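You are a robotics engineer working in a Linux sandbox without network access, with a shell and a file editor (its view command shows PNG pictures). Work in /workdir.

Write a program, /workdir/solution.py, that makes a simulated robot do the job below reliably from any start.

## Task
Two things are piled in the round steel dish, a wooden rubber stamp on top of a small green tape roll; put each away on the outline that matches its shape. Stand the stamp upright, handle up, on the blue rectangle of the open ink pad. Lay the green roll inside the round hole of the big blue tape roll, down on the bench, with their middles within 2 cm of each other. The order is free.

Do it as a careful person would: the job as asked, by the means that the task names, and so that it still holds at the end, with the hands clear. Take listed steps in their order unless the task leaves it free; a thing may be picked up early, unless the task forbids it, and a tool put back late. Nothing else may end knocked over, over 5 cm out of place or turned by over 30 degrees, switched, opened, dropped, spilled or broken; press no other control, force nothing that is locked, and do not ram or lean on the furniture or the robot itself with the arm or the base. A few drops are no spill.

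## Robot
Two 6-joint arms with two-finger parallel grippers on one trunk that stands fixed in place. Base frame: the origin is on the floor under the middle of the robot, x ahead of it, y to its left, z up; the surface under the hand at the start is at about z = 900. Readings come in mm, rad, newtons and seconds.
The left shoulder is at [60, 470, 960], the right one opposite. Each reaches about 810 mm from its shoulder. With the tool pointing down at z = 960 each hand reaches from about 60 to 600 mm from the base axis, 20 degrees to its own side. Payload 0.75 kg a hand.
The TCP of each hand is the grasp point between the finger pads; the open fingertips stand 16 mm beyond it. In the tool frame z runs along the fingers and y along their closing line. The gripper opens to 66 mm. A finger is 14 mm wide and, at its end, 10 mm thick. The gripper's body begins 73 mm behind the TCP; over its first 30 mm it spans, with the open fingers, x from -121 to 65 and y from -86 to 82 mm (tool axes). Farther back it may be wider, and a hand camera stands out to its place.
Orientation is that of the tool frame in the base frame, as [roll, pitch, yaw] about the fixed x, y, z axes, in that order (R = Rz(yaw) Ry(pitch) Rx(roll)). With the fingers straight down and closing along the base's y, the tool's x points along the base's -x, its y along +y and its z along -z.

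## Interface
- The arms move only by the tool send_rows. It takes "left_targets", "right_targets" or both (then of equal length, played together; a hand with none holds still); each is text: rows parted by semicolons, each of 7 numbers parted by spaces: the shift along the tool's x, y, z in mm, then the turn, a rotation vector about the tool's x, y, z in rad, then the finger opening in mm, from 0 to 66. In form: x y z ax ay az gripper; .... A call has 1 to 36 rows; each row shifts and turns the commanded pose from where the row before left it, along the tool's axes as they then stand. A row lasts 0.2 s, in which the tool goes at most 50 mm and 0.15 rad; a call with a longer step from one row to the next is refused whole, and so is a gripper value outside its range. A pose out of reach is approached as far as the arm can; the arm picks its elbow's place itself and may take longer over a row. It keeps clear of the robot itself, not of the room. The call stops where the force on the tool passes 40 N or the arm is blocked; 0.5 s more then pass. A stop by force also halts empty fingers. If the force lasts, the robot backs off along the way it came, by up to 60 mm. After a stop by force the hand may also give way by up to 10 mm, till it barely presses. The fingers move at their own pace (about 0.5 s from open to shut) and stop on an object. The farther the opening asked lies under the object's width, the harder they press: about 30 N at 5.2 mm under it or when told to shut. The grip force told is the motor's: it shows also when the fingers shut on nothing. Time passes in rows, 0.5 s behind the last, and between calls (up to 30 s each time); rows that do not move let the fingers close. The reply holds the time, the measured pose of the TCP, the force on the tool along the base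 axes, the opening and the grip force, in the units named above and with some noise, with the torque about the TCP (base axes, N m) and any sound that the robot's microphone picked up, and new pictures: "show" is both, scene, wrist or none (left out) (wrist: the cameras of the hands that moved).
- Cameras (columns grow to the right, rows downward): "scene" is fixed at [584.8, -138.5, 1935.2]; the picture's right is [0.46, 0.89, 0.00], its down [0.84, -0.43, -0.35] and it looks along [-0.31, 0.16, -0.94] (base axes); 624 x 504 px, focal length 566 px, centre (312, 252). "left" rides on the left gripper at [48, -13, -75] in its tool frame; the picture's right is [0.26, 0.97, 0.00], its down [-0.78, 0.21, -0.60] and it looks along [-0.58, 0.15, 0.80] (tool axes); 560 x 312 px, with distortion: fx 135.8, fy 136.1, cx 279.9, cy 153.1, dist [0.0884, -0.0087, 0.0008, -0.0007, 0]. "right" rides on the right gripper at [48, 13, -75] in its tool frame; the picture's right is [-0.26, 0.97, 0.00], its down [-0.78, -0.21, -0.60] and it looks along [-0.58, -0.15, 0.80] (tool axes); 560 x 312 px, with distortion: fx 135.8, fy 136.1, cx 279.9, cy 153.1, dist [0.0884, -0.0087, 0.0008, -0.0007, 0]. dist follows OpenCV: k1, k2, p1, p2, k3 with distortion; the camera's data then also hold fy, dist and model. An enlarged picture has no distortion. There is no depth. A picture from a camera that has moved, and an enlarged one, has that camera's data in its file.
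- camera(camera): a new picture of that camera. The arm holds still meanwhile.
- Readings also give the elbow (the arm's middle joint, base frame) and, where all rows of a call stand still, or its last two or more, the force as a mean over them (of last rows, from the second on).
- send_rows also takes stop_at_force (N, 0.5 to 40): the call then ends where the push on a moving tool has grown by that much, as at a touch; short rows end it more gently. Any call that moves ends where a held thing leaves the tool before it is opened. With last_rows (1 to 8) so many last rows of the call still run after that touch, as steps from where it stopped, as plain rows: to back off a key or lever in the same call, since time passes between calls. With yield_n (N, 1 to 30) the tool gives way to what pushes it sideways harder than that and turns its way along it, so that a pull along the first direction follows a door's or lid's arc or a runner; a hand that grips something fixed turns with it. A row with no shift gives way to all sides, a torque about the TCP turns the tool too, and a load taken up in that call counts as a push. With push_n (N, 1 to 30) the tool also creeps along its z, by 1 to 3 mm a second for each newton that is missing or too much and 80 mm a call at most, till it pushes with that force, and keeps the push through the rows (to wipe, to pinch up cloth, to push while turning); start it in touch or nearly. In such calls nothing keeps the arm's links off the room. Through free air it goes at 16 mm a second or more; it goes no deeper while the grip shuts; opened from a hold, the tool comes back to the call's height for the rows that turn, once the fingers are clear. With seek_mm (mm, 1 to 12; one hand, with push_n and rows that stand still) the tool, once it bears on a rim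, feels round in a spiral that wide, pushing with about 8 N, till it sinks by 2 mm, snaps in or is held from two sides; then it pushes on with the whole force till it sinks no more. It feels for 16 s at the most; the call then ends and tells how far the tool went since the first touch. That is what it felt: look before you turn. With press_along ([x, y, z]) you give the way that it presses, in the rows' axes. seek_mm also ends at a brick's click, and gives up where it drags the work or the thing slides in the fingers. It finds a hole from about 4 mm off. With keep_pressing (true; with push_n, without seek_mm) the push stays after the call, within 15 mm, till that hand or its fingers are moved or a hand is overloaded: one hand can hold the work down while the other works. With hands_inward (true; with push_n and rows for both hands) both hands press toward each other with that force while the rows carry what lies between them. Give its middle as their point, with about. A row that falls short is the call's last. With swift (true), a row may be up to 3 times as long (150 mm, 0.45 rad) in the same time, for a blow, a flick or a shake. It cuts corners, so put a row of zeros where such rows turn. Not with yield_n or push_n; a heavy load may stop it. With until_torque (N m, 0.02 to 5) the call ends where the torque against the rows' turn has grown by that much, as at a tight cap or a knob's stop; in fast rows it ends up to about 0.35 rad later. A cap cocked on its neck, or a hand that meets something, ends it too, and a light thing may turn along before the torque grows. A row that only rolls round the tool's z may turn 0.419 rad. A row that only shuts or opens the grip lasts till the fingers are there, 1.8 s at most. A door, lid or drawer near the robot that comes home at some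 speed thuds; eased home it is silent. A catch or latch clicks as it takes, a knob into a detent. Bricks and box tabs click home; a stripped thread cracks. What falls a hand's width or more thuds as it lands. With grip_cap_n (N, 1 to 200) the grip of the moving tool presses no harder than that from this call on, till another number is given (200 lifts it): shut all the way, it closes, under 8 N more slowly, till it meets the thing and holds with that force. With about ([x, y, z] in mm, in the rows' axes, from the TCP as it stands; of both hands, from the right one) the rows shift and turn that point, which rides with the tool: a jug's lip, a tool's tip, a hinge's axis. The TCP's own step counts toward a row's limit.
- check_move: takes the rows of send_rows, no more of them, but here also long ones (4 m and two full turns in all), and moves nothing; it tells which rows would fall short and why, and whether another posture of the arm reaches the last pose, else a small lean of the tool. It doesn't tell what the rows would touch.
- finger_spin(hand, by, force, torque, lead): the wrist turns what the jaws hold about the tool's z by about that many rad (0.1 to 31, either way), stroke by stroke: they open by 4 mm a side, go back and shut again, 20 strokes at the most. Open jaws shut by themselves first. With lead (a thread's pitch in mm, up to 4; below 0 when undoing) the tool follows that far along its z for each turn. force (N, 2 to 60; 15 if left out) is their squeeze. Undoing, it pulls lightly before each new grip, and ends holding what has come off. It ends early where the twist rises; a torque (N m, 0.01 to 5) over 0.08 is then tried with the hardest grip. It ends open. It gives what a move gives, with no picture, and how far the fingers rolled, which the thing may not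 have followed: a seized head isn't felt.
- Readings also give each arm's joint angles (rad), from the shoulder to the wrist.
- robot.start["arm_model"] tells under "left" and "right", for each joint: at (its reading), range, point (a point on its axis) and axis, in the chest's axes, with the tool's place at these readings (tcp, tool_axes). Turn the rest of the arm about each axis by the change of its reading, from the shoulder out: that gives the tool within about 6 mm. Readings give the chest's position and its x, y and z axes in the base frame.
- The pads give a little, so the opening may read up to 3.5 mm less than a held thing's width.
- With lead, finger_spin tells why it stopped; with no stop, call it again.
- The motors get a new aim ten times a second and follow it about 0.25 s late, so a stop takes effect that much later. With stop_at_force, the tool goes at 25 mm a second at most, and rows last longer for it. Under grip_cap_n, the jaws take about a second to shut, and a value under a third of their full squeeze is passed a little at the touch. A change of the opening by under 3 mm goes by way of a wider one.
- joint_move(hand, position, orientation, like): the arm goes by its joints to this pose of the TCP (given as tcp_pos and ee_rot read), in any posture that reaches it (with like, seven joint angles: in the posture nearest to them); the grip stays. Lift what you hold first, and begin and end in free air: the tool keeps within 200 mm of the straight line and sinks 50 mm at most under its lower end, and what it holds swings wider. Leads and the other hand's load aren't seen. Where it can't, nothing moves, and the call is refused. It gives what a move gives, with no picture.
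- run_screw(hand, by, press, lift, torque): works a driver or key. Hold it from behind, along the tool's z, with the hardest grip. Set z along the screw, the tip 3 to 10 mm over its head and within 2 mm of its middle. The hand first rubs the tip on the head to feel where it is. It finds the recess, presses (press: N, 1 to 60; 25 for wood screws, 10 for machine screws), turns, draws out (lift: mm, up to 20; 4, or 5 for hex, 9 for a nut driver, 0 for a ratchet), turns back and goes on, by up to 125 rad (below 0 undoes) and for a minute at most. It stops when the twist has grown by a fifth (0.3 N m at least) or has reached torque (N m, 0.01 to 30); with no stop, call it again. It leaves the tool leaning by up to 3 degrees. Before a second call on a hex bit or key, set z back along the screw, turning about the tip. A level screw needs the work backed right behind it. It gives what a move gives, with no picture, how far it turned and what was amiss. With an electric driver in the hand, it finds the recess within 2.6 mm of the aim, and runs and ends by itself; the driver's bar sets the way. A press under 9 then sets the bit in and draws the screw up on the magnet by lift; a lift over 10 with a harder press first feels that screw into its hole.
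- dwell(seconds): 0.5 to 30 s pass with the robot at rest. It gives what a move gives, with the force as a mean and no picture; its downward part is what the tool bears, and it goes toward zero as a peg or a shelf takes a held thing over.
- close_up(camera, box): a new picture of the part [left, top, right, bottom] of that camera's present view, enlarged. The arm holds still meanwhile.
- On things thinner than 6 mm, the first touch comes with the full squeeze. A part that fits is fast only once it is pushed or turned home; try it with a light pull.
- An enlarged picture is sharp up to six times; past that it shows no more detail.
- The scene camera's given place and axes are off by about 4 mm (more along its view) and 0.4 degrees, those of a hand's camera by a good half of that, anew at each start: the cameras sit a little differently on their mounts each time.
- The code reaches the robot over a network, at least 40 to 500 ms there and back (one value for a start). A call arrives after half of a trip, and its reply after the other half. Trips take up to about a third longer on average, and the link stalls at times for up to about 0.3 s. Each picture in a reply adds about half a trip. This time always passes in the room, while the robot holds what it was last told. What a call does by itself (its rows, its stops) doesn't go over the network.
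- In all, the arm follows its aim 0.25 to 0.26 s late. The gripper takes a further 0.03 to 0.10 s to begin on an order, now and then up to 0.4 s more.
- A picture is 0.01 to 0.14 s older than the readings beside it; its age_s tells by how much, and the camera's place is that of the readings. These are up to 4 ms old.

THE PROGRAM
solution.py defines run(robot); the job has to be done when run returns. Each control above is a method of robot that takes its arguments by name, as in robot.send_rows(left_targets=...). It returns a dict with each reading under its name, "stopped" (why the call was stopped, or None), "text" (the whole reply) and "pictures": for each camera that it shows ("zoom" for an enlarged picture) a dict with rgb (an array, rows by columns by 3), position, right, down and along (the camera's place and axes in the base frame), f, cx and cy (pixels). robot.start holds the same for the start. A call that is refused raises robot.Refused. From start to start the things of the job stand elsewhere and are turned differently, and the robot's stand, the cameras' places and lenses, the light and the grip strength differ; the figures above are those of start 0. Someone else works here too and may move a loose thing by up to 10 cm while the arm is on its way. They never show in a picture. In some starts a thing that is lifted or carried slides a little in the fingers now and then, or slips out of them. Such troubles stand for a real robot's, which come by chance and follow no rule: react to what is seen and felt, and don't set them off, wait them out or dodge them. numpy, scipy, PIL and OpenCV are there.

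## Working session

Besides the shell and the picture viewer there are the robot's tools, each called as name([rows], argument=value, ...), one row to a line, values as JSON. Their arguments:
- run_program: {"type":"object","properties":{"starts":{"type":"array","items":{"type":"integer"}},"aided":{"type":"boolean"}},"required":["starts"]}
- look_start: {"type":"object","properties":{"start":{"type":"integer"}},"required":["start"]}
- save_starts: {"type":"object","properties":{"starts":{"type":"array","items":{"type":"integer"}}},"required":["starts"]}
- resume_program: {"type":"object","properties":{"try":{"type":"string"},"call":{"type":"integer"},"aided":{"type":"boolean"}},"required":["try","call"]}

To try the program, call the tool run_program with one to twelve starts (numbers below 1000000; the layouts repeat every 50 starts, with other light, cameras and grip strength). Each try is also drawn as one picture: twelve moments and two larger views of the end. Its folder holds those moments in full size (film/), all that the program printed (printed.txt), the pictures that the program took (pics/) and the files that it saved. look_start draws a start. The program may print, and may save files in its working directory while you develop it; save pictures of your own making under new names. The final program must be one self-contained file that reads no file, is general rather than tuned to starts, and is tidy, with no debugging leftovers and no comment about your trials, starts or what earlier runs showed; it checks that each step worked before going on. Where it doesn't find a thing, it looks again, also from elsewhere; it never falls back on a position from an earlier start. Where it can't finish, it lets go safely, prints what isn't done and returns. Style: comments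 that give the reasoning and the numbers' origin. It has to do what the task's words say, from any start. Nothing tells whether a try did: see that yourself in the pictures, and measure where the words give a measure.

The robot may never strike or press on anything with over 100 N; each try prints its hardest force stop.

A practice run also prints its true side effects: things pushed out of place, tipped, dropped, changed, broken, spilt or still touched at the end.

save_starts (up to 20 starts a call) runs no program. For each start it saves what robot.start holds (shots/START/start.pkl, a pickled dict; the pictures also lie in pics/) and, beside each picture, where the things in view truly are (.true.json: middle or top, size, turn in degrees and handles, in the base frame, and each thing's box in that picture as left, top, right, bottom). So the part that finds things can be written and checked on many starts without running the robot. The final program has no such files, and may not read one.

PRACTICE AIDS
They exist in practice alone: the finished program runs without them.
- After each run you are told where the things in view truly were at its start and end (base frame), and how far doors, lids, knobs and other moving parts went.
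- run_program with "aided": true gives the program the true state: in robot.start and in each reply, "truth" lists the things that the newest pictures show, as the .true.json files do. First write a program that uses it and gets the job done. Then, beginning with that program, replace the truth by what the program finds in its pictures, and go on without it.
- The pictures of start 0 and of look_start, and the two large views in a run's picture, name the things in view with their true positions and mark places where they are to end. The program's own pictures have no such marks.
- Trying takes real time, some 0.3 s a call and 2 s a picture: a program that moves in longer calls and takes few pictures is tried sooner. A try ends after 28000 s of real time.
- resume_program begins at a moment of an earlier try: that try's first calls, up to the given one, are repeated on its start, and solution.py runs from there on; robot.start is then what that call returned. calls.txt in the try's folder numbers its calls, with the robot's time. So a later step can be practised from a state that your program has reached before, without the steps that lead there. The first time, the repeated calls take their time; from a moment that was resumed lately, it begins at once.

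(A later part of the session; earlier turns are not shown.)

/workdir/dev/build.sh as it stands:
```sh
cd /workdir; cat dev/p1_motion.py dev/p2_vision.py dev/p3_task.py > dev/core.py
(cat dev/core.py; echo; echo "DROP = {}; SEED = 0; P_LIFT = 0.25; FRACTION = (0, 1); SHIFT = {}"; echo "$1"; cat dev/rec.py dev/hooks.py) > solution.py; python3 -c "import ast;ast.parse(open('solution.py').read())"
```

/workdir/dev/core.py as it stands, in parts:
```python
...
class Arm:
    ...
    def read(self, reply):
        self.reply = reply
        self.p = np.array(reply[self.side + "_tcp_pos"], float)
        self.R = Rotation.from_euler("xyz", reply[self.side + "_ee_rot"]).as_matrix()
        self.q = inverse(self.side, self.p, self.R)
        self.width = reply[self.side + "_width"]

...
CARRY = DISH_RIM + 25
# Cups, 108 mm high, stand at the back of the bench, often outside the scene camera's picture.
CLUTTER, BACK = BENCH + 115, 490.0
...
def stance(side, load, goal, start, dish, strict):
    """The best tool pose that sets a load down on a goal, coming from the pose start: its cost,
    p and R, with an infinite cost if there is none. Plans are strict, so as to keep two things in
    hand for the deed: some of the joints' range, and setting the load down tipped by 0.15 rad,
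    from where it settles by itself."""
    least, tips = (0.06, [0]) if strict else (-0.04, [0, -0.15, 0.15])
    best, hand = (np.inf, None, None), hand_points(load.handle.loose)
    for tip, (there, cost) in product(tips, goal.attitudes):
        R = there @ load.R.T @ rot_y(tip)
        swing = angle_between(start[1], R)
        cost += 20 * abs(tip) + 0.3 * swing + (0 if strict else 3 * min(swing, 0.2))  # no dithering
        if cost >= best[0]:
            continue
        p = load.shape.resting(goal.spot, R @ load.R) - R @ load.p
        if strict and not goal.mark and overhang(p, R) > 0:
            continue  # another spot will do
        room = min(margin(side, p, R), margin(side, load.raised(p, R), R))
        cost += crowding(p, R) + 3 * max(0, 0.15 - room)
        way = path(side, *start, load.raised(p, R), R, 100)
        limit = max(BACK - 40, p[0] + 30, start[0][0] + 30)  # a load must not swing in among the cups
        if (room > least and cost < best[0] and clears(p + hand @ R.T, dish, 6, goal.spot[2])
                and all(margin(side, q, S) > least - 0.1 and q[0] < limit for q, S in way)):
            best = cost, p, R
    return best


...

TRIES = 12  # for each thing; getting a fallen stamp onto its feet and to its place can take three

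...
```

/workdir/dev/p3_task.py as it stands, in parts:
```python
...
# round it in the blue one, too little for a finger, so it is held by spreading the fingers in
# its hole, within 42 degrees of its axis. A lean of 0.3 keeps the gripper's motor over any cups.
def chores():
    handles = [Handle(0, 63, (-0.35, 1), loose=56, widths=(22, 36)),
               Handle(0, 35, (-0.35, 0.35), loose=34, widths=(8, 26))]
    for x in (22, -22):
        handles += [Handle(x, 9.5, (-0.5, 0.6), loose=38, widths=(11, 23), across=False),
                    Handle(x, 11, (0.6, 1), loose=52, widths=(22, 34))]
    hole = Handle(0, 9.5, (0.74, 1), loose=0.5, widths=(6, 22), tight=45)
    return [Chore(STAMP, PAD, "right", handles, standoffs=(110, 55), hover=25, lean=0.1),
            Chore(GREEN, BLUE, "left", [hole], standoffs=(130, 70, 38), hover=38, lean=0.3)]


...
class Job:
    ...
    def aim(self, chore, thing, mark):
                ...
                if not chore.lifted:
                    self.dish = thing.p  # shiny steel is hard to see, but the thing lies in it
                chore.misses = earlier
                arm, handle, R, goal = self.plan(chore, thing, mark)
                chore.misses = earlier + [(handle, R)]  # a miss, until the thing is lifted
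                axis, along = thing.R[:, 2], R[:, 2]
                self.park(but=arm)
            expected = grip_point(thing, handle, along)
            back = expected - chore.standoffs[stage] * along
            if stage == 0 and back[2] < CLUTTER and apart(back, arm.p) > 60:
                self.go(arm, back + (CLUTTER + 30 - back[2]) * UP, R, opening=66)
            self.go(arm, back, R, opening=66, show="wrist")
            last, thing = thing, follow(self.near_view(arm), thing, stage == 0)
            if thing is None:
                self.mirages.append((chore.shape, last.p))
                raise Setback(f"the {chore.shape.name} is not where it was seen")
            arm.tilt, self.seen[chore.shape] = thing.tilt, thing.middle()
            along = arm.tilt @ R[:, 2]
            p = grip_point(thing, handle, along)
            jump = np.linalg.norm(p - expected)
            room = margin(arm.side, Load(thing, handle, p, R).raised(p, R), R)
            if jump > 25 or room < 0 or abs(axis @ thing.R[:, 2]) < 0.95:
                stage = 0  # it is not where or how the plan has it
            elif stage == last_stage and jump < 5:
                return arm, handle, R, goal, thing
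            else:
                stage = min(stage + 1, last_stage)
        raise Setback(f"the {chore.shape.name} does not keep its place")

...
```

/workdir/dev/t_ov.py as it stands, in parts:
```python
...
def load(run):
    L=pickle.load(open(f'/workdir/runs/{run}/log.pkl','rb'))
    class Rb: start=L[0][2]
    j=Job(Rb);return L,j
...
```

```bash
cd /workdir; python3 - <<'E'
p='dev/p3_task.py'; s=open(p).read()
def rep(a,b):
    global s
    assert s.count(a)==1,a
    s=s.replace(a,b)
rep("""its hole, within 42 degrees of its axis. A lean of 0.3 keeps the gripper's motor over any cups.
""","""its hole, within 42 degrees of its axis. A lean of 0.3 keeps the gripper's motor over any cups.
# The open fingers are nearly as wide as the dish; the last standoffs keep them above its rim.
""")
rep("standoffs=(130, 70, 38)","standoffs=(130, 85, 58)")
rep("""            back = expected - chore.standoffs[stage] * along
""","""            back = expected - chore.standoffs[min(stage, last_stage)] * along
""")
rep("""            elif stage == last_stage and jump < 5:
                return arm, handle, R, goal, thing
            else:
                stage = min(stage + 1, last_stage)
""","""            elif stage >= last_stage and jump < 5:
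                return arm, handle, R, goal, thing
            elif stage > last_stage:
                break  # the hand itself may be pushing it along
            else:
                stage += 1
""")
open(p,'w').write(s)
E
sh dev/build.sh ""; cat dev/hooks.py | head -70; cat dev/summary.py
```

```text
def _d(e): return 'None' if e is None else '%s p %s yaw %.0f tip %.1f ax %.0f E %s s %.2f' % (e.shape.name, e.p, np.degrees(heading_of(e.R[:,0])), np.degrees(tip_of(e.R)), np.degrees(heading_of(e.R[:,2])), np.degrees(rotvec(e.tilt)), e.score)
def _att(r): return 'lean %.0f toward %.0f nose %.0f' % (np.degrees(np.arccos(-r[2, 2])), np.degrees(heading_of(r[:,2])), np.degrees(heading_of(-r[:, 0])))
def _wrap(cls, n, fmt):
    f = globals()[n] if cls is None else getattr(cls, n)
    def g(*a, **k):
        try: r = f(*a, **k)
        except Setback as e:
            dbg('   !!', n, e); raise
        t = fmt(r, a)
        if t is not None: dbg('   >', n, t)
        return r
    if cls is None: globals()[n] = g
    else: setattr(cls, n, g)
_wrap(Job, 'locate', lambda r, a: _d(r))
_wrap(Job, 'survey', lambda r, a: '%s %s ' % (a[1].name, a[2].side if len(a) > 2 and a[2] else 'scene') + ' '.join('%s:%.2f/%.0f' % (np.int32(e.p), e.score, np.degrees(tip_of(e.R))) for e, _ in r))
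_wrap(None, 'search', lambda r, a: ('wrist ' if a[0].tilt is not None else 'scene ' if a[2] is WORK_AREA else 'zoom ') + a[1].name + ' ' + ' '.join('%s:%.2f/%.0f' % (np.int32(e.p), e.score, np.degrees(tip_of(e.R))) for e in r))
_wrap(None, 'follow', lambda r, a: _d(r))
_wrap(None, 'is_home', lambda r, a: '%s %s' % (a[1].name, r))
_wrap(Job, 'see_load', lambda r, a: 'handle %s axis %s' % (a[1].load.pivot, np.degrees(a[1].load.R[:, 2])))
_wrap(Job, 'creep', lambda r, a: '%.1f' % r)
_wrap(Job, 'calibrate', lambda r, a: '%s' % (a[1].mount,))
_wrap(Job, 'plan', lambda r, a: '%s h%d %s -> %s %s' % (r[0].side, r[1].point[2], _att(r[2]), r[3].spot, r[3].mark.shape.name if r[3].mark else 'upright' if r[3].attitudes is ANY_YAW else 'lying'))
_wrap(Job, 'place', lambda r, a: None)
_wrap(Job, 'attempt', lambda r, a: a[1].shape.name)
_wrap(Job, 'set_aside', lambda r, a: '')

def _overlay(view, e, tag):
    if e is None: return
    c = view.pixels(e.p + e.R @ e.shape.middle, e.tilt)
    _, at, n, sc = outline(view, e.shape, e.p, e.R, e.tilt)
    s = float(np.clip(150 / (np.ptp(at, axis=0).max() / 2 + 12), 0.4, 5))
    M = np.array([[s, 0, 160 - s * c[0]], [0, s, 160 - s * c[1]]])
    im = cv2.warpAffine(view.rgb.astype(np.uint8), M, (320, 320), flags=cv2.INTER_CUBIC)
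    for a, v in zip(at, view.sees(at)): cv2.circle(im, tuple(np.int32((M @ [*a, 1]) * 16)), 14, (255, 0, 0) if v else (255, 255, 0), -1, cv2.LINE_AA, 4)
    cv2.putText(im, '%d %s %.2f' % (len(_LOG[0]) - 1, tag, e.score), (3, 14), 0, 0.5, (255, 0, 255), 2)
    cv2.imwrite('ov_%03d_%s.png' % (len(_LOG[0]) - 1, tag), im[..., ::-1])
_wrap(None, 'follow', lambda r, a: _overlay(a[0], r, 'follow' + a[1].shape.name[0]))
_wrap(Job, 'survey', lambda r, a: _overlay(*max(r, key=lambda x: a[0].belief(x[0]))[::-1], 'locate' + a[1].name[0]) if r else None)
_hide = View.hide
def _h(self, thing):
    if thing.shape is not BLUE: _overlay(self, thing, 'held')
    _hide(self, thing)
View.hide = _h

_carry = Job.carry
def _c(self, arm, *a):
    p0, shape = arm.p, arm.load.shape
    try: return _carry(self, arm, *a)
    finally:
        if _DROPPED: self.seen[shape] = p0 + min(1, _DROPPED.pop() + .1) * (arm.p - p0)
Job.carry = _c
import json,pickle,numpy as np
for s in range(40):
    t=json.load(open(f'shots/{s}/pics/000_scene.true.json'))['things']
    d=pickle.load(open(f'shots/{s}/start.pkl','rb')); p=d['pictures']
    print(s,np.int32(d['left_tcp_pos']),np.int32(d['right_tcp_pos']),np.int32(p['scene']['position']),np.round(p['scene']['along'],2),p['scene']['f'],p['scene']['rgb'].shape,p['left']['f'],p['left']['rgb'].shape,[(x['name'][:5],[int(a) for a in x['centre'][:2]]) for x in t if x['name'] in('plastic cup',)][:3])
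```

run_program(starts=[65,115,112,117,131,120,121,109], aided=true)

```text
start 65: the program ran to its end; ended at 103 s after 73 calls; force stops 0; side effects: none; picture: runs/022_start65/film.png
truly, at the start (base frame, mm): rubber stamp middle [412.0, 50.0, 965.0], turned -90.0 degrees; ink pad top [385.0, -162.0, 914.0], turned 163.0 degrees; insulating tape middle [412.0, 50.0, 916.0], turned -90.0 degrees; white front bench middle [590.0, 235.0, 885.0], turned -90.0 degrees; ink pad middle [375.0, -197.0, 908.0], turned 163.0 degrees; steel sample dish middle [412.0, 50.0, 925.0], turned -90.0 degrees; cup lid middle [560.0, -205.0, 1004.0], turned -85.0 degrees; masking tape middle [504.0, 373.0, 912.0], turned -90.0 degrees; plastic cup middle [560.0, -205.0, 953.0], turned -85.0 degrees; plastic cup middle [555.0, -300.0, 953.0], turned -65.0 degrees; plastic cup middle [637.0, 270.0, 953.0], turned -105.0 degrees
truly, at the end (base frame, mm): rubber stamp middle [387.0, -160.0, 953.0], turned -17.0 degrees; ink pad top [386.0, -162.0, 914.0], turned 163.0 degrees; insulating tape middle [504.0, 365.0, 909.0], turned -47.0 degrees; white front bench middle [590.0, 235.0, 885.0], turned -90.0 degrees; masking tape middle [505.0, 368.0, 912.0], turned -90.0 degrees; ink pad middle [375.0, -196.0, 908.0], turned 163.0 degrees; plastic cup middle [555.0, -300.0, 953.0], turned -65.0 degrees; cup lid middle [560.0, -205.0, 1004.0], turned -85.0 degrees; green test key middle [630.0, 450.0, 947.0], slid to -0.0 (shut 0.0, open 3.0)
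truly, parts that move: green test key slides from 0 (shut) to 3 (open) mm: -0 at the start, -0 to -0 on the way, -0 at the end; yellow reset key slides from 0 (shut) to 3 (open) mm: -0 at the start, -0 to -0 on the way, -0 at the end; green belt on key slides from 0 (shut) to 3 (open) mm: -0 at the start, -0 to -0 on the way, -0 at the end; blue find part key slides from 0 (shut) to 3 (open) mm: -0 at the start, -0 to -0 on the way, -0 at the end; red belt off key slides from 0 (shut) to 3 (open) mm: -0 at the start, -0 to -0 on the way, -0 at the end; black forward key slides from 0 (shut) to 3 (open) mm: -0 at the start, -0 to -0 on the way, -0 at the end; white back key slides from 0 (shut) to 3 (open) mm: -0 at the start, -0 to -0 on the way, -0 at the end; feed handwheel turns from 0 (shut) to 360 (open) degrees: -0 at the start, -0 to -0 on the way, -0 at the end
Done: the stamp stands on the ink pad and the green roll lies in the blue roll.

start 115: the program ran to its end; ended at 94 s after 71 calls; force stops 0; side effects: none; picture: runs/022_start115/film.png
truly, at the start (base frame, mm): rubber stamp middle [412.0, 50.0, 965.0], turned -90.0 degrees; ink pad top [385.0, -162.0, 914.0], turned 163.0 degrees; insulating tape middle [412.0, 50.0, 916.0], turned -90.0 degrees; white front bench middle [590.0, 235.0, 885.0], turned -90.0 degrees; ink pad middle [375.0, -197.0, 908.0], turned 163.0 degrees; steel sample dish middle [412.0, 50.0, 925.0], turned -90.0 degrees; cup lid middle [560.0, -205.0, 1004.0], turned -85.0 degrees; masking tape middle [504.0, 373.0, 912.0], turned -90.0 degrees; plastic cup middle [560.0, -205.0, 953.0], turned -85.0 degrees; plastic cup middle [637.0, 270.0, 953.0], turned -105.0 degrees; plastic cup middle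 [555.0, -300.0, 953.0], turned -65.0 degrees
truly, at the end (base frame, mm): rubber stamp middle [386.0, -158.0, 953.0], turned -17.0 degrees; ink pad top [386.0, -162.0, 914.0], turned 163.0 degrees; insulating tape middle [503.0, 372.0, 909.0], turned -98.0 degrees; white front bench middle [590.0, 235.0, 885.0], turned -90.0 degrees; masking tape middle [504.0, 373.0, 912.0], turned -90.0 degrees; ink pad middle [375.0, -196.0, 908.0], turned 163.0 degrees; plastic cup middle [555.0, -300.0, 953.0], turned -65.0 degrees; cup lid middle [560.0, -205.0, 1004.0], turned -85.0 degrees; green test key middle [630.0, 450.0, 947.0], slid to -0.0 (shut 0.0, open 3.0)
truly, parts that move: green test key slides from 0 (shut) to 3 (open) mm: -0 at the start, -0 to -0 on the way, -0 at the end; yellow reset key slides from 0 (shut) to 3 (open) mm: -0 at the start, -0 to -0 on the way, -0 at the end; green belt on key slides from 0 (shut) to 3 (open) mm: -0 at the start, -0 to -0 on the way, -0 at the end; blue find part key slides from 0 (shut) to 3 (open) mm: -0 at the start, -0 to -0 on the way, -0 at the end; red belt off key slides from 0 (shut) to 3 (open) mm: -0 at the start, -0 to -0 on the way, -0 at the end; black forward key slides from 0 (shut) to 3 (open) mm: -0 at the start, -0 to -0 on the way, -0 at the end; white back key slides from 0 (shut) to 3 (open) mm: -0 at the start, -0 to -0 on the way, -0 at the end; feed handwheel turns from 0 (shut) to 360 (open) degrees: -0 at the start, -0 to -0 on the way, -0 at the end
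Done: the stamp stands on the ink pad and the green roll lies in the blue roll.

start 112: the program ran to its end; ended at 185 s after 110 calls; force stops 0; side effects: none; picture: runs/022_start112/film.png
truly, at the start (base frame, mm): rubber stamp middle [465.0, -50.0, 965.0], turned -90.0 degrees; ink pad top [507.0, -294.0, 914.0], turned 172.0 degrees; insulating tape middle [465.0, -50.0, 916.0], turned -90.0 degrees; white front bench middle [740.0, 135.0, 885.0], turned -90.0 degrees; steel sample dish middle [465.0, -50.0, 925.0], turned -90.0 degrees; ink pad middle [502.0, -330.0, 908.0], turned 172.0 degrees; masking tape middle [469.0, 238.0, 912.0], turned -90.0 degrees; cup lid middle [710.0, -305.0, 1004.0], turned -85.0 degrees
truly, at the end (base frame, mm): rubber stamp middle [509.0, -293.0, 953.0], turned 172.0 degrees; ink pad top [507.0, -294.0, 914.0], turned 172.0 degrees; insulating tape middle [470.0, 238.0, 909.0], turned -95.0 degrees; white front bench middle [740.0, 135.0, 885.0], turned -90.0 degrees; ink pad middle [502.0, -330.0, 908.0], turned 172.0 degrees; masking tape middle [469.0, 238.0, 912.0], turned -90.0 degrees
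truly, parts that move: yellow reset key slides from 0 (shut) to 3 (open) mm: -0 at the start, -0 to -0 on the way, -0 at the end; green belt on key slides from 0 (shut) to 3 (open) mm: -0 at the start, -0 to -0 on the way, -0 at the end; blue find part key slides from 0 (shut) to 3 (open) mm: -0 at the start, -0 to -0 on the way, -0 at the end; red belt off key slides from 0 (shut) to 3 (open) mm: -0 at the start, -0 to -0 on the way, -0 at the end; black forward key slides from 0 (shut) to 3 (open) mm: -0 at the start, -0 to -0 on the way, -0 at the end; white back key slides from 0 (shut) to 3 (open) mm: -0 at the start, -0 to -0 on the way, -0 at the end; feed handwheel turns from 0 (shut) to 360 (open) degrees: -0 at the start, -0 to -0 on the way, -0 at the end; red emergency stop button slides from 0 (shut) to 6 (open) mm: 0 at the start, 0 to 0 on the way, 0 at the end
Done: the stamp stands on the ink pad and the green roll lies in the blue roll.

start 117: the program ran to its end; ended at 99 s after 70 calls; force stops 0; side effects: none; picture: runs/022_start117/film.png
truly, at the start (base frame, mm): rubber stamp middle [463.0, -50.0, 965.0], turned -90.0 degrees; ink pad top [334.0, -298.0, 914.0], turned -160.0 degrees; insulating tape middle [463.0, -50.0, 916.0], turned -90.0 degrees; white front bench middle [640.0, 135.0, 885.0], turned -90.0 degrees; steel sample dish middle [463.0, -50.0, 925.0], turned -90.0 degrees; masking tape middle [364.0, 277.0, 912.0], turned -90.0 degrees; ink pad middle [347.0, -332.0, 908.0], turned -160.0 degrees; cup lid middle [610.0, -305.0, 1004.0], turned -85.0 degrees; plastic cup middle [610.0, -305.0, 953.0], turned -85.0 degrees
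truly, at the end (base frame, mm): rubber stamp middle [336.0, -296.0, 953.0], turned -160.0 degrees; ink pad top [335.0, -298.0, 914.0], turned -160.0 degrees; insulating tape middle [367.0, 275.0, 909.0], turned -87.0 degrees; white front bench middle [640.0, 135.0, 885.0], turned -90.0 degrees; ink pad middle [347.0, -332.0, 908.0], turned -160.0 degrees; masking tape middle [364.0, 277.0, 912.0], turned -90.0 degrees; plastic cup middle [605.0, -400.0, 953.0], turned -65.0 degrees; cup lid middle [610.0, -305.0, 1004.0], turned -85.0 degrees; plastic cup middle [610.0, -305.0, 953.0], turned -85.0 degrees
truly, parts that move: yellow reset key slides from 0 (shut) to 3 (open) mm: -0 at the start, -0 to -0 on the way, -0 at the end; blue find part key slides from 0 (shut) to 3 (open) mm: -0 at the start, -0 to -0 on the way, -0 at the end; green belt on key slides from 0 (shut) to 3 (open) mm: -0 at the start, -0 to -0 on the way, -0 at the end; black forward key slides from 0 (shut) to 3 (open) mm: -0 at the start, -0 to -0 on the way, -0 at the end; red belt off key slides from 0 (shut) to 3 (open) mm: -0 at the start, -0 to -0 on the way, -0 at the end; white back key slides from 0 (shut) to 3 (open) mm: -0 at the start, -0 to -0 on the way, -0 at the end; feed handwheel turns from 0 (shut) to 360 (open) degrees: -0 at the start, -0 to -0 on the way, -0 at the end; green test key slides from 0 (shut) to 3 (open) mm: -0 at the start, -0 to -0 on the way, -0 at the end
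Done: the stamp stands on the ink pad and the green roll lies in the blue roll.

start 131: the program ran to its end; ended at 120 s after 72 calls; force stops 0; side effects: none; picture: runs/022_start131/film.png
truly, at the start (base frame, mm): rubber stamp middle [437.0, -50.0, 965.0], turned -90.0 degrees; ink pad top [413.0, -394.0, 914.0], turned 51.0 degrees; insulating tape middle [437.0, -50.0, 916.0], turned -90.0 degrees; white front bench middle [590.0, 135.0, 885.0], turned -90.0 degrees; steel sample dish middle [437.0, -50.0, 925.0], turned -90.0 degrees; cup lid middle [560.0, -305.0, 1004.0], turned -85.0 degrees; ink pad middle [385.0, -371.0, 908.0], turned 51.0 degrees; kitchen scale tare button middle [544.0, 675.0, 919.0], slid to -0.0 (shut 0.0, open 2.0); plastic cup middle [560.0, -305.0, 953.0], turned -85.0 degrees; green test key middle [630.0, 350.0, 947.0], slid to -0.0 (shut 0.0, open 3.0); masking tape middle [539.0, 222.0, 912.0], turned -90.0 degrees; top drawer middle [385.0, 637.0, 766.0], slid to 0.0 (shut 0.0, open 360.0); tester ram middle [730.0, 410.0, 1164.0], slid to 0.0 (shut 0.0, open 58.0); plastic cup middle [555.0, -400.0, 953.0], turned -65.0 degrees
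truly, at the end (base frame, mm): rubber stamp middle [415.0, -392.0, 953.0], turned -128.0 degrees; ink pad top [414.0, -394.0, 914.0], turned 51.0 degrees; insulating tape middle [541.0, 219.0, 909.0], turned -47.0 degrees; white front bench middle [590.0, 135.0, 885.0], turned -90.0 degrees; ink pad middle [385.0, -371.0, 908.0], turned 51.0 degrees; plastic cup middle [555.0, -400.0, 953.0], turned -65.0 degrees; cup lid middle [560.0, -305.0, 1004.0], turned -85.0 degrees; plastic cup middle [560.0, -305.0, 953.0], turned -85.0 degrees; masking tape middle [539.0, 222.0, 912.0], turned -90.0 degrees; green test key middle [630.0, 350.0, 947.0], slid to -0.0 (shut 0.0, open 3.0)
truly, parts that move: kitchen scale tare button slides from 0 (shut) to 2 (open) mm: -0 at the start, -0 to -0 on the way, -0 at the end; green test key slides from 0 (shut) to 3 (open) mm: -0 at the start, -0 to -0 on the way, -0 at the end; top drawer slides from 0 (shut) to 360 (open) mm: 0 at the start, 0 to 0 on the way, 0 at the end; tester ram slides from 0 (shut) to 58 (open) mm: 0 at the start, 0 to 0 on the way, 0 at the end; yellow reset key slides from 0 (shut) to 3 (open) mm: -0 at the start, -0 to -0 on the way, -0 at the end; blue find part key slides from 0 (shut) to 3 (open) mm: -0 at the start, -0 to -0 on the way, -0 at the end; green belt on key slides from 0 (shut) to 3 (open) mm: -0 at the start, -0 to -0 on the way, -0 at the end; black forward key slides from 0 (shut) to 3 (open) mm: -0 at the start, -0 to -0 on the way, -0 at the end
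Done: the stamp stands on the ink pad and the green roll lies in the blue roll.

start 120: the program ran to its end; ended at 171 s after 96 calls; force stops 0; side effects: none; picture: runs/022_start120/film.png
truly, at the start (base frame, mm): rubber stamp middle [460.0, 50.0, 965.0], turned -90.0 degrees; ink pad top [431.0, -261.0, 914.0], turned 70.0 degrees; insulating tape middle [460.0, 50.0, 916.0], turned -90.0 degrees; white front bench middle [640.0, 235.0, 885.0], turned -90.0 degrees; steel sample dish middle [460.0, 50.0, 925.0], turned -90.0 degrees; ink pad middle [397.0, -248.0, 908.0], turned 70.0 degrees; cup lid middle [610.0, -205.0, 1004.0], turned -85.0 degrees; plastic cup middle [610.0, -205.0, 953.0], turned -85.0 degrees; plastic cup middle [605.0, -300.0, 953.0], turned -65.0 degrees
truly, at the end (base frame, mm): rubber stamp middle [434.0, -261.0, 953.0], turned -111.0 degrees; ink pad top [431.0, -261.0, 914.0], turned 70.0 degrees; insulating tape middle [557.0, 397.0, 909.0], turned -45.0 degrees; white front bench middle [640.0, 235.0, 885.0], turned -90.0 degrees; ink pad middle [397.0, -248.0, 908.0], turned 70.0 degrees; masking tape middle [557.0, 398.0, 912.0], turned -90.0 degrees; plastic cup middle [605.0, -300.0, 953.0], turned -65.0 degrees
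truly, parts that move: green belt on key slides from 0 (shut) to 3 (open) mm: -0 at the start, -0 to -0 on the way, -0 at the end; yellow reset key slides from 0 (shut) to 3 (open) mm: -0 at the start, -0 to -0 on the way, -0 at the end; red belt off key slides from 0 (shut) to 3 (open) mm: -0 at the start, -0 to -0 on the way, -0 at the end; blue find part key slides from 0 (shut) to 3 (open) mm: -0 at the start, -0 to -0 on the way, -0 at the end; black forward key slides from 0 (shut) to 3 (open) mm: -0 at the start, -0 to -0 on the way, -0 at the end; white back key slides from 0 (shut) to 3 (open) mm: -0 at the start, -0 to -0 on the way, -0 at the end; red main switch turns from -90 (shut) to 0 (open) degrees: 0 at the start, 0 to 0 on the way, 0 at the end; feed handwheel turns from 0 (shut) to 360 (open) degrees: -0 at the start, -0 to -0 on the way, -0 at the end
Done: the stamp stands on the ink pad and the green roll lies in the blue roll.

start 121: the program ran to its end; ended at 118 s after 77 calls; force stops 0; side effects: none; picture: runs/022_start121/film.png
truly, at the start (base frame, mm): rubber stamp middle [410.0, -51.0, 965.0], turned -90.0 degrees; ink pad top [468.0, -253.0, 914.0], turned 48.0 degrees; insulating tape middle [410.0, -51.0, 916.0], turned -90.0 degrees; white front bench middle [640.0, 185.0, 885.0], turned -90.0 degrees; steel sample dish middle [410.0, -51.0, 925.0], turned -90.0 degrees; masking tape middle [388.0, 270.0, 912.0], turned -90.0 degrees; ink pad middle [441.0, -229.0, 908.0], turned 48.0 degrees; cup lid middle [610.0, -255.0, 1004.0], turned -85.0 degrees; plastic cup middle [610.0, -255.0, 953.0], turned -85.0 degrees; plastic cup middle [635.0, 169.0, 953.0], turned -105.0 degrees
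truly, at the end (base frame, mm): rubber stamp middle [470.0, -251.0, 953.0], turned -133.0 degrees; ink pad top [468.0, -253.0, 914.0], turned 48.0 degrees; insulating tape middle [390.0, 271.0, 909.0], turned -93.0 degrees; white front bench middle [640.0, 185.0, 885.0], turned -90.0 degrees; masking tape middle [388.0, 270.0, 912.0], turned -90.0 degrees; ink pad middle [441.0, -229.0, 908.0], turned 48.0 degrees; plastic cup middle [605.0, -350.0, 953.0], turned -65.0 degrees; cup lid middle [610.0, -255.0, 1004.0], turned -85.0 degrees
truly, parts that move: green belt on key slides from 0 (shut) to 3 (open) mm: -0 at the start, -0 to -0 on the way, -0 at the end; yellow reset key slides from 0 (shut) to 3 (open) mm: -0 at the start, -0 to -0 on the way, -0 at the end; red belt off key slides from 0 (shut) to 3 (open) mm: -0 at the start, -0 to -0 on the way, -0 at the end; blue find part key slides from 0 (shut) to 3 (open) mm: -0 at the start, -0 to -0 on the way, -0 at the end; black forward key slides from 0 (shut) to 3 (open) mm: -0 at the start, -0 to -0 on the way, -0 at the end; feed handwheel turns from 0 (shut) to 360 (open) degrees: -0 at the start, -0 to -0 on the way, -0 at the end; red emergency stop button slides from 0 (shut) to 6 (open) mm: 0 at the start, 0 to 0 on the way, 0 at the end; white back key slides from 0 (shut) to 3 (open) mm: -0 at the start, -0 to -0 on the way, -0 at the end
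Done: the stamp stands on the ink pad and the green roll lies in the blue roll.

start 109: the program ran to its end; ended at 94 s after 72 calls; force stops 0; side effects: none; picture: runs/022_start109/film.png
truly, at the start (base frame, mm): rubber stamp middle [410.0, -55.0, 965.0], turned -90.0 degrees; ink pad top [500.0, -224.0, 914.0], turned 71.0 degrees; insulating tape middle [410.0, -55.0, 916.0], turned -90.0 degrees; white front bench middle [640.0, 185.0, 885.0], turned -90.0 degrees; steel sample dish middle [410.0, -55.0, 925.0], turned -90.0 degrees; masking tape middle [428.0, 266.0, 912.0], turned -90.0 degrees; ink pad middle [466.0, -212.0, 908.0], turned 71.0 degrees; cup lid middle [610.0, -255.0, 1004.0], turned -85.0 degrees; plastic cup middle [610.0, -255.0, 953.0], turned -85.0 degrees; plastic cup middle [635.0, 165.0, 953.0], turned -105.0 degrees
truly, at the end (base frame, mm): rubber stamp middle [501.0, -222.0, 953.0], turned -109.0 degrees; insulating tape middle [429.0, 269.0, 909.0], turned -83.0 degrees; white front bench middle [640.0, 185.0, 885.0], turned -90.0 degrees; masking tape middle [428.0, 266.0, 912.0], turned -90.0 degrees; ink pad middle [466.0, -212.0, 908.0], turned 71.0 degrees; plastic cup middle [605.0, -350.0, 953.0], turned -65.0 degrees; cup lid middle [610.0, -255.0, 1004.0], turned -85.0 degrees
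truly, parts that move: green belt on key slides from 0 (shut) to 3 (open) mm: -0 at the start, -0 to -0 on the way, -0 at the end; yellow reset key slides from 0 (shut) to 3 (open) mm: -0 at the start, -0 to -0 on the way, -0 at the end; red belt off key slides from 0 (shut) to 3 (open) mm: -0 at the start, -0 to -0 on the way, -0 at the end; blue find part key slides from 0 (shut) to 3 (open) mm: -0 at the start, -0 to -0 on the way, -0 at the end; black forward key slides from 0 (shut) to 3 (open) mm: -0 at the start, -0 to -0 on the way, -0 at the end; feed handwheel turns from 0 (shut) to 360 (open) degrees: -0 at the start, -0 to -0 on the way, -0 at the end; red emergency stop button slides from 0 (shut) to 6 (open) mm: 0 at the start, 0 to 0 on the way, 0 at the end; green test key slides from 0 (shut) to 3 (open) mm: -0 at the start, -0 to -0 on the way, -0 at the end
Done: the stamp stands on the ink pad and the green roll lies in the blue roll.
```

```bash
cd /workdir; for s in 112 120; do echo == $s; cat runs/022_start$s/printed.txt; dev/s 022_start$s "follow (green|stamp)|is_home"; done; for s in 65 115 117 131 121 109; do echo == $s; grep -E "TRUE steel|plan left|creep" runs/022_start$s/dev.txt | cut -c1-70 | tr -s ' ' | tr '\n' '|'; echo; done
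```

```text
== 112
Done: the stamp stands on the ink pad and the green roll lies in the blue roll.
 T sample dish [465, -50, 925] -90 0
 T stamp [465, -50, 965] -90 0
 T tape [465, -50, 916] -90 0
locate stamp p [474.5 -64.6 892.9] yaw 91 tip 0.2 ax -6 s 0.91
plan right h63 lean 17 toward 44 nose 44 -> [507.9 -299.1 913. ] ink pad
follow stamp p [468.1 -40.8 918. ] yaw 92 tip 0.1 ax 165 s 0.93
plan right h63 lean 21 toward 46 nose 46 -> [507.9 -299.1 913. ] ink pad
follow stamp p [467.4 -44. 921.9] yaw 91 tip 0.1 ax -134 s 0.95
follow stamp p [466.6 -46.3 919.9] yaw 90 tip 0.4 ax 59 s 0.89
creep 0.8
 T stamp [508, -293, 953] 172 0
creep 0.3
 T stamp [509, -293, 953] 172 0
is_home stamp True
locate green roll p [464.3 -53.7 910.5] yaw -0 tip 0.5 ax 139 s 0.93
plan right h9 lean 27 toward 46 nose 46 -> [430. 50. 900.] upright
follow green roll p [459.1 -43.1 910.8] yaw -7 tip 0.2 ax -141 s 0.91
follow green roll p [461.5 -49.3 908.7] yaw -8 tip 0.2 ax -162 s 0.92
follow green roll p [462.8 -50. 907.2] yaw -10 tip 0.3 ax -179 s 0.82
creep -0.4
 T tape [431, 48, 910] -95 2
creep 0.3
 T tape [431, 48, 909] -95 0
is_home stamp True
locate green roll p [429.3 44. 906. ] yaw 5 tip 0.4 ax 132 s 1.00
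plan left h9 lean 23 toward -39 nose -39 -> [468.4 233.2 900.4] blue roll
follow green roll p [422. 36.6 904.2] yaw 3 tip 0.2 ax 121 s 0.98
 T tape [442, 50, 909] -95 0
follow green roll p [425.1 42.5 903.6] yaw 5 tip 0.2 ax -171 s 0.97
 T tape [522, 68, 909] -94 0
follow green roll p [516.3 65.6 906.1] yaw 1 tip 0.2 ax -19 s 1.00
plan left h9 lean 23 toward -42 nose -42 -> [468.4 233.2 900.4] blue roll
follow green roll p [519.2 68. 905.1] yaw -4 tip 0.3 ax 136 s 0.99
follow green roll p [519.4 64.7 903.7] yaw -4 tip 0.4 ax 137 s 0.99
follow green roll p [519.4 64.9 901.3] yaw -4 tip 0.3 ax 143 s 0.99
creep -0.3
 T tape [470, 236, 910] -91 1
creep -1
 T tape [470, 238, 909] -95 0
is_home stamp True
is_home green roll True
== 120
Done: the stamp stands on the ink pad and the green roll lies in the blue roll.
 T sample dish [460, 50, 925] -90 0
 T stamp [460, 50, 965] -90 0
 T tape [460, 50, 916] -90 0
locate stamp p [463.2 31.8 916.5] yaw 91 tip 0.3 ax -30 s 0.82
plan right h63 lean 35 toward 51 nose 51 -> [436.4 -266.4 913.4] ink pad
follow stamp p [466.2 55.6 919.5] yaw 90 tip 0.1 ax 164 s 0.90
plan right h63 lean 43 toward 72 nose 72 -> [436.4 -266.4 913.4] ink pad
follow stamp p [458. 57.4 916.2] yaw 90 tip 0.1 ax 78 s 0.77
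follow stamp p [457. 58.9 917.3] yaw 91 tip 0.1 ax -47 s 0.71
creep 2.3
 T stamp [434, -261, 953] -111 0
creep 1.8
is_home stamp True
locate green roll p [452.2 50.8 904.3] yaw 2 tip 0.2 ax 124 s 0.85
plan left h9 lean 27 toward -47 nose -47 -> [556. 395.8 898.1] blue roll
follow green roll p [454.7 53.8 907. ] yaw -2 tip 0.2 ax 135 s 0.76
follow green roll p [457. 53.9 907.4] yaw -2 tip 0.4 ax 150 s 0.74
follow green roll p [458.2 53.3 907. ] yaw -0 tip 0.5 ax 152 s 0.71
creep 1.8
 T tape [557, 397, 910] -45 2
creep -0.9
 T tape [557, 397, 909] -45 0
is_home stamp True
is_home green roll True
== 65
 TRUE steel sample dish [412.0, 50.0, 925.0] -90.0 0| > creep 0.4| > creep 0.8| > plan left h9 lean 27 toward -51 nose -51 -> [497.7 365.1 898.2] b| > creep 0.3| > creep -0.5|
== 115
 TRUE steel sample dish [412.0, 50.0, 925.0] -90.0 0| > creep 1.9| > creep 0.9| > plan left h9 lean 21 toward -49 nose -49 -> [517.4 369.4 901.1] b| > creep 2.6| TRUE steel sample dish [409.0, 48.0, 925.0] -90.0 0| > creep -1.8|
== 117
 TRUE steel sample dish [463.0, -50.0, 925.0] -90.0 0| > creep 0.6| > creep 0.6| > plan left h9 lean 33 toward -52 nose -52 -> [366.7 272.7 902.9] b| > creep 0.4| > creep -0.3|
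== 131
 TRUE steel sample dish [437.0, -50.0, 925.0] -90.0 0| > creep 0.4| > creep 0.7| > plan left h9 lean 31 toward -44 nose -44 -> [544.1 220.8 898.8] b| > creep -1.2| TRUE steel sample dish [436.0, -51.0, 925.0] -85.0 0| TRUE steel sample dish [437.0, -51.0, 925.0] -85.0 0| > creep -0.3|
== 121
 TRUE steel sample dish [410.0, -51.0, 925.0] -90.0 0| > creep 1.5| > creep 2.9| > plan left h9 lean 25 toward -56 nose -56 -> [391.6 273.8 903. ] b| > creep 0.3| > creep -1.4|
== 109
 TRUE steel sample dish [410.0, -55.0, 925.0] -90.0 0| > creep -3.6| > creep 2.0| > plan left h9 lean 27 toward -57 nose -57 -> [430.8 260.8 902.8] b| > creep 1.4| > creep 0.1|
```

```bash
cd /workdir; grep -E "survey|locate|is_home|!!" runs/022_start120/dev.txt | cut -c1-130; sed -n '/plan left/,/attempt/p' runs/022_start131/dev.txt | cut -c1-120 | head -40
```

```text
   > survey ink pad scene [ 436 -266  913]:0.73/0 [ 269 -349  914]:0.07/0
   > locate ink pad p [ 436.4 -266.4  913.4] yaw 70 tip 0.1 ax -144 E [-0.  0. -0.] s 0.73
   > survey stamp scene [463  31 916]:0.82/0 [ 626 -544  924]:0.48/71 [463  30 915]:0.81/0
   > locate stamp p [463.2  31.8 916.5] yaw 91 tip 0.3 ax -30 E [-0. -0.  0.] s 0.82
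   > survey ink pad scene [ 436 -265  913]:0.53/0 [ 292 -329  914]:0.11/0 [ 242 -427  914]:0.11/0
   > is_home stamp True
   > survey blue roll scene 
   > survey blue roll left 
   > survey blue roll scene 
   > survey blue roll left 
   > survey blue roll scene 
   > survey blue roll left [556 395 898]:0.98/0
   > survey blue roll scene 
   > locate blue roll p [556.  395.8 898.1] yaw 2 tip 0.1 ax 141 E [ 1.  -0.2 -0.5] s 0.98
   > survey green roll scene [463  50 908]:0.53/0
   > survey green roll left [452  50 904]:0.85/0
   > survey green roll scene [463  50 908]:0.53/0
   > locate green roll p [452.2  50.8 904.3] yaw 2 tip 0.2 ax 124 E [ 1.   0.8 -0.2] s 0.85
   > survey ink pad scene [ 436 -265  913]:0.52/0 [ 269 -349  914]:0.07/0
   > is_home stamp True
   > survey blue roll scene 
   > survey blue roll left [555 397 898]:0.99/0
   > is_home green roll True
   > plan left h9 lean 31 toward -44 nose -44 -> [544.1 220.8 898.8] blue roll
#41 l t 68.5 rows 17 p [391.6, -1.2, 1027.1] F [-11  16  -5] w 66.2 0.0 
   > search wrist green roll [431 -49 909]:0.79/0 [399 -90 906]:0.09/0
   > follow green roll p [431.9 -49.9 909.4] yaw 3 tip 0.1 ax 90 E [ 1.3 -0.3 -0.1] s 0.79
#42 l t 70.4 rows 2 p [397.5, -19.1, 997.3] F [-11  17  -4] w 66.2 0.1 
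   > search wrist green roll [435 -47 906]:0.75/0 [434 -47 906]:0.75/0 [434 -44 909]:0.73/0 [406 -89 906]:0.10/0
   > follow green roll p [435.3 -45.3 907.7] yaw 6 tip 0.1 ax -168 E [ 2.5 -0.8  1.4] s 0.75
#43 l t 72.7 rows 1 p [411.0, -25.5, 977.1] F [-5  8  2] w 66.2 0.1 
   > search wrist green roll [438 -44 906]:0.74/0 [437 -43 908]:0.73/0 [420 -33 920]:0.34/59 [416 -93 907]:0.11/0
   > search wrist green roll [438 -44 906]:0.74/0 [438 -44 906]:0.71/0 [439 -47 904]:0.65/0 [420 -36 917]:0.14/15
   > follow green roll p [437.6 -44.4 908.4] yaw 7 tip 0.3 ax 172 E [ 2.9 -1.2  2. ] s 0.72
#44 l t 76.3 rows 1 p [411.3, -26.0, 976.7] F [-3  5  1] w 0.0 22.0 
#45 l t 77.7 rows 3 p [425.0, -34.7, 944.7] F [-13  18  -1] w 0.0 21.5 
#46 l t 78.8 rows 1 p [429.3, -37.4, 936.7] F [-12  18   0] w 0.0 21.6 
#47 l t 80.0 rows 1 p [431.2, -38.2, 932.8] F [-13  19  -2] w 0.0 22.2 
#48 l t 81.1 rows 1 p [433.2, -40.2, 930.6] F [-8 13  0] w 0.0 21.7 
#49 l t 82.2 rows 1 p [433.7, -42.1, 929.0] F [-13  18   0] w 0.0 21.4 
   > creep -1.2
#50 l t 88.1 rows 1 p [436.0, -43.8, 929.9] F [-4  6  3] w 15.1 0.1 
      TRUE insulating tape [438.0, -51.0, 918.0] -85.0 3
      TRUE steel sample dish [436.0, -51.0, 925.0] -85.0 0
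#51 l t 90.2 rows 6 p [435.8, -43.0, 992.9] F [-14  21  -6] w 15.0 0.0 
      TRUE insulating tape [439.0, -50.0, 981.0] -84.0 3
      TRUE steel sample dish [437.0, -51.0, 925.0] -85.0 0
   > see_load handle [ 0.6 -0.2 12. ] axis [-27.1   4.7 -50.3]
#52 l t 94.3 rows 15 p [510.7, 227.1, 995.9] F [ 16 -11   1] w 15.5 0.1 
      TRUE insulating tape [516.0, 223.0, 986.0] -60.0 4
   > see_load handle [ 0.8  0.  12.5] axis [-26.2   6.1 -50.6]
   > search wrist blue roll [537 228 899]:0.92/0
   > follow blue roll p [537.6 228.1 899.4] yaw 4 tip 0.3 ax 80 E [ 4.6 -1.7 -0.3] s 0.92
#53 l t 96.2 rows 3 p [532.2, 227.9, 961.2] F [-14   7  -1] w 15.6 0.3 
      TRUE insulating tape [536.0, 223.0, 950.0] -61.0 0
   > see_load handle [ 1.   0.1 11.7] axis [-26.3   6.9 -50.4]
   > follow blue roll p [539.7 226.7 900.3] yaw 2 tip 0.6 ax 127 E [ 4.6 -2.1 -1.4] s 0.90
#54 l t 97.6 rows 1 p [535.6, 225.8, 952.3] F [-15   8  -2] w 15.3 0.0 
      TRUE insulating tape [540.0, 220.0, 942.0] -59.0 1
#55 l t 98.8 rows 1 p [535.0, 225.8, 946.7] F [ 0 -2  5] w 15.4 0.1 
      TRUE insulating tape [539.0, 220.0, 936.0] -59.0 1
#56 l t 100.0 rows 1 p [534.8, 227.1, 942.2] F [ 2 -1  5] w 15.4 0.0 
      TRUE insulating tape [539.0, 221.0, 932.0] -59.0 1
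```

View /workdir/runs/022_start120/film.png

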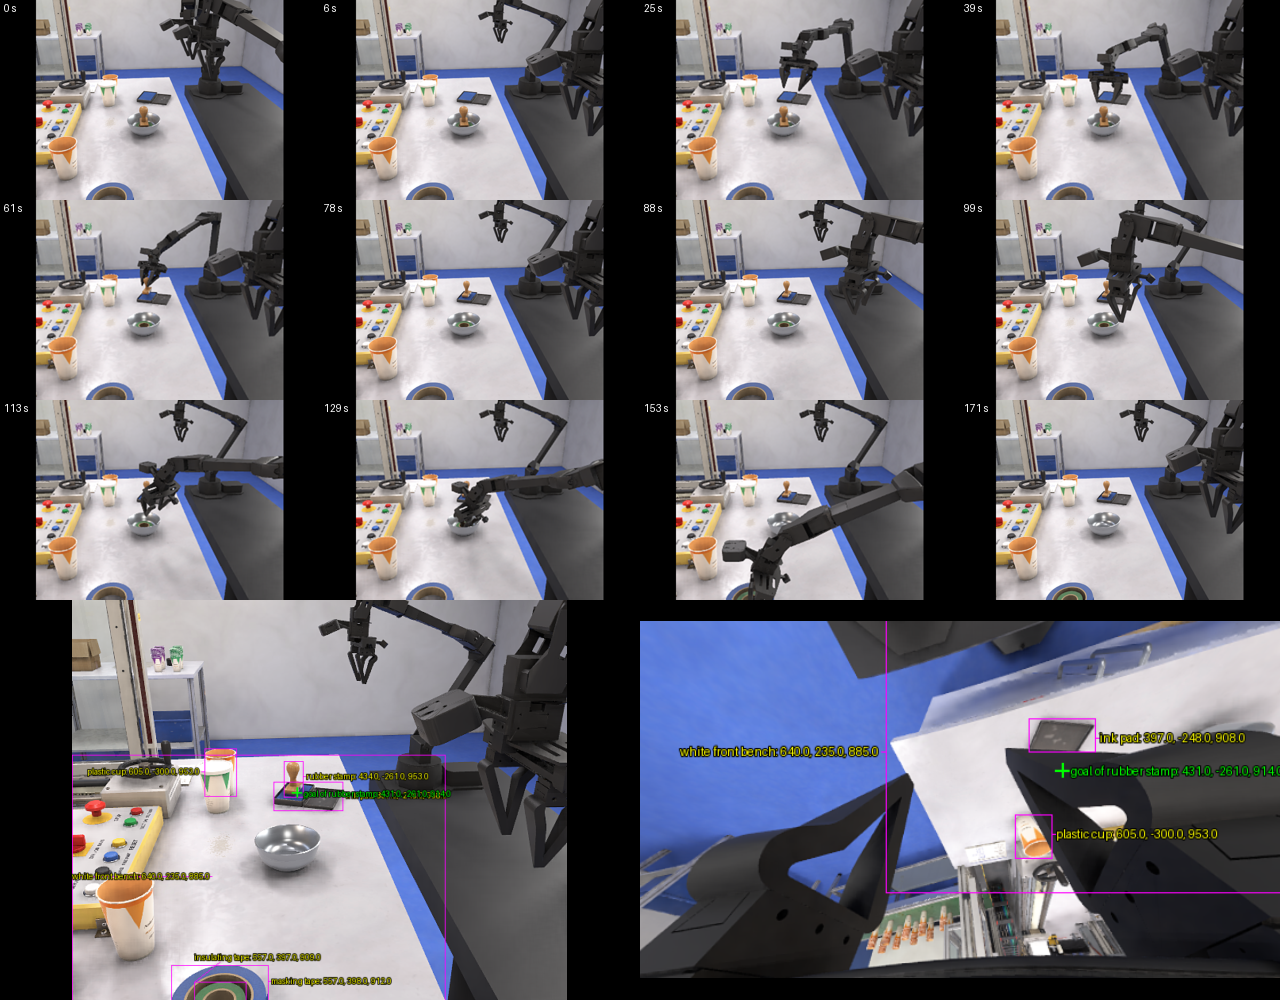

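```bash
cd /workdir; python3 - <<'E'
p='dev/p3_task.py'; s=open(p).read()
def rep(a,b):
    global s
    assert s.count(a)==1,a
    s=s.replace(a,b)
rep("""# Cups, 108 mm high, stand at the back of the bench, often outside the scene camera's picture.""",
    """# Cups, 108 mm high, stand at the back of the bench, where the scene camera may not see them.""")
rep("""    p and R, with an infinite cost if there is none. Plans are strict, so as to keep two things in
    hand for the deed: some of the joints' range, and setting the load down tipped by 0.15 rad,
    from where it settles by itself.\"\"\"""",
"""    p and R, with an infinite cost if there is none. Planning is strict: it keeps in reserve some
    of the joints' range, and the option of setting the load down tipped by 0.15 rad, from where
    it settles by itself.\"\"\"""")
rep("""    tool's pose after the lift, and the load. The fingers close level, across the thing's axis.\"\"\"""",
"""    tool's pose after the lift, and the load. The fingers close level and give the dish's wall a
    berth; the gripper's body may overhang the cups' ground by as much as daring.\"\"\"""")
rep("""TRIES = 12  # for each thing; getting a fallen stamp onto its feet and to its place can take three""",
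    """TRIES = 12  # for each thing; a fallen stamp may need three: to turn it, stand it up and place it""")
open(p,'w').write(s)
E
sh dev/build.sh ""; python3 -m pyflakes dev/core.py 2>&1 | head; python3 - <<'E'
import ast,re,collections
src=open('/workdir/dev/core.py').read(); t=ast.parse(src)
defs=set(); uses=collections.Counter()
for n in ast.walk(t):
    if isinstance(n,(ast.FunctionDef,ast.ClassDef)): defs.add(n.name)
    if isinstance(n,ast.arg): defs.add(n.arg)
    if isinstance(n,ast.Name): (defs.add(n.id) if isinstance(n.ctx,ast.Store) else uses.update([n.id]))
    if isinstance(n,ast.Attribute): (defs.add(n.attr) if isinstance(n.ctx,ast.Store) else uses.update([n.attr]))
print('unused:',[d for d in defs if not uses[d]])
for f in ast.walk(t):
    if isinstance(f,ast.FunctionDef):
        loads={n.id for n in ast.walk(f) if isinstance(n,ast.Name) and isinstance(n.ctx,ast.Load)}
        st={n.id for n in ast.walk(f) if isinstance(n,ast.Name) and isinstance(n.ctx,ast.Store)}|{a.arg for a in f.args.args}
        u=st-loads-{'_','self'}
        if u: print(f.name,u)
print('longest',max(map(len,src.split('\n'))),'lines',src.count('\n'))
print(re.findall(r'(?i).*\b(?:open\(|truth|debug|trial|start \d|earlier run|pickle|TODO)\b.*',src))
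E
```

```text
python3.13: No module named pyflakes
unused: ['run', '__init__', '_']
longest 110 lines 1191
['                    key=lambda trial: -trial[0])', '        for _, at, R, doubt in [trial for trial in trials if trial[3] == kind][:count]:', '    job, todo = Job(robot), chores()', '        undone = [chore for chore in todo if not job.check(chore)]']
```

```bash
cd /workdir; sed -i 's/\btrials\b/guesses/g; s/\btrial\b/guess/g' dev/p2_vision.py; python3 - <<'E'
p='dev/p2_vision.py'; s=open(p).read()
a="""                    key=lambda guess: -guess[0])"""
assert s.count(a)==1
s=s.replace(a," "+a); open(p,'w').write(s)
E
sh dev/build.sh ""; cp dev/core.py solution.py; grep -n -A8 "^def fit_at" solution.py; grep -c dbg solution.py; python3 -c "import solution"; md5sum solution.py
```

```text
522:def fit_at(view, shape, spot):
523-    """Try all attitudes near a spot and refine the best few, level and askew."""
524-    guesses = sorted(((*slide(view, shape, spot, R), R, doubt) for R, doubt in shape.rests),
525-                     key=lambda guess: -guess[0])
526-    fits = []
527-    for kind, count in ((LEVEL, 3), (ASKEW, 5)):
528-        for _, at, R, doubt in [guess for guess in guesses if guess[3] == kind][:count]:
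529-            cov = covariance(15, np.hypot(view.height_doubt, shape.leeway), doubt, np.radians(20),
530-                             view.tilt_doubt)
0
a8229adb45cfa390aaeb34fbc01b4ed0  solution.py
```

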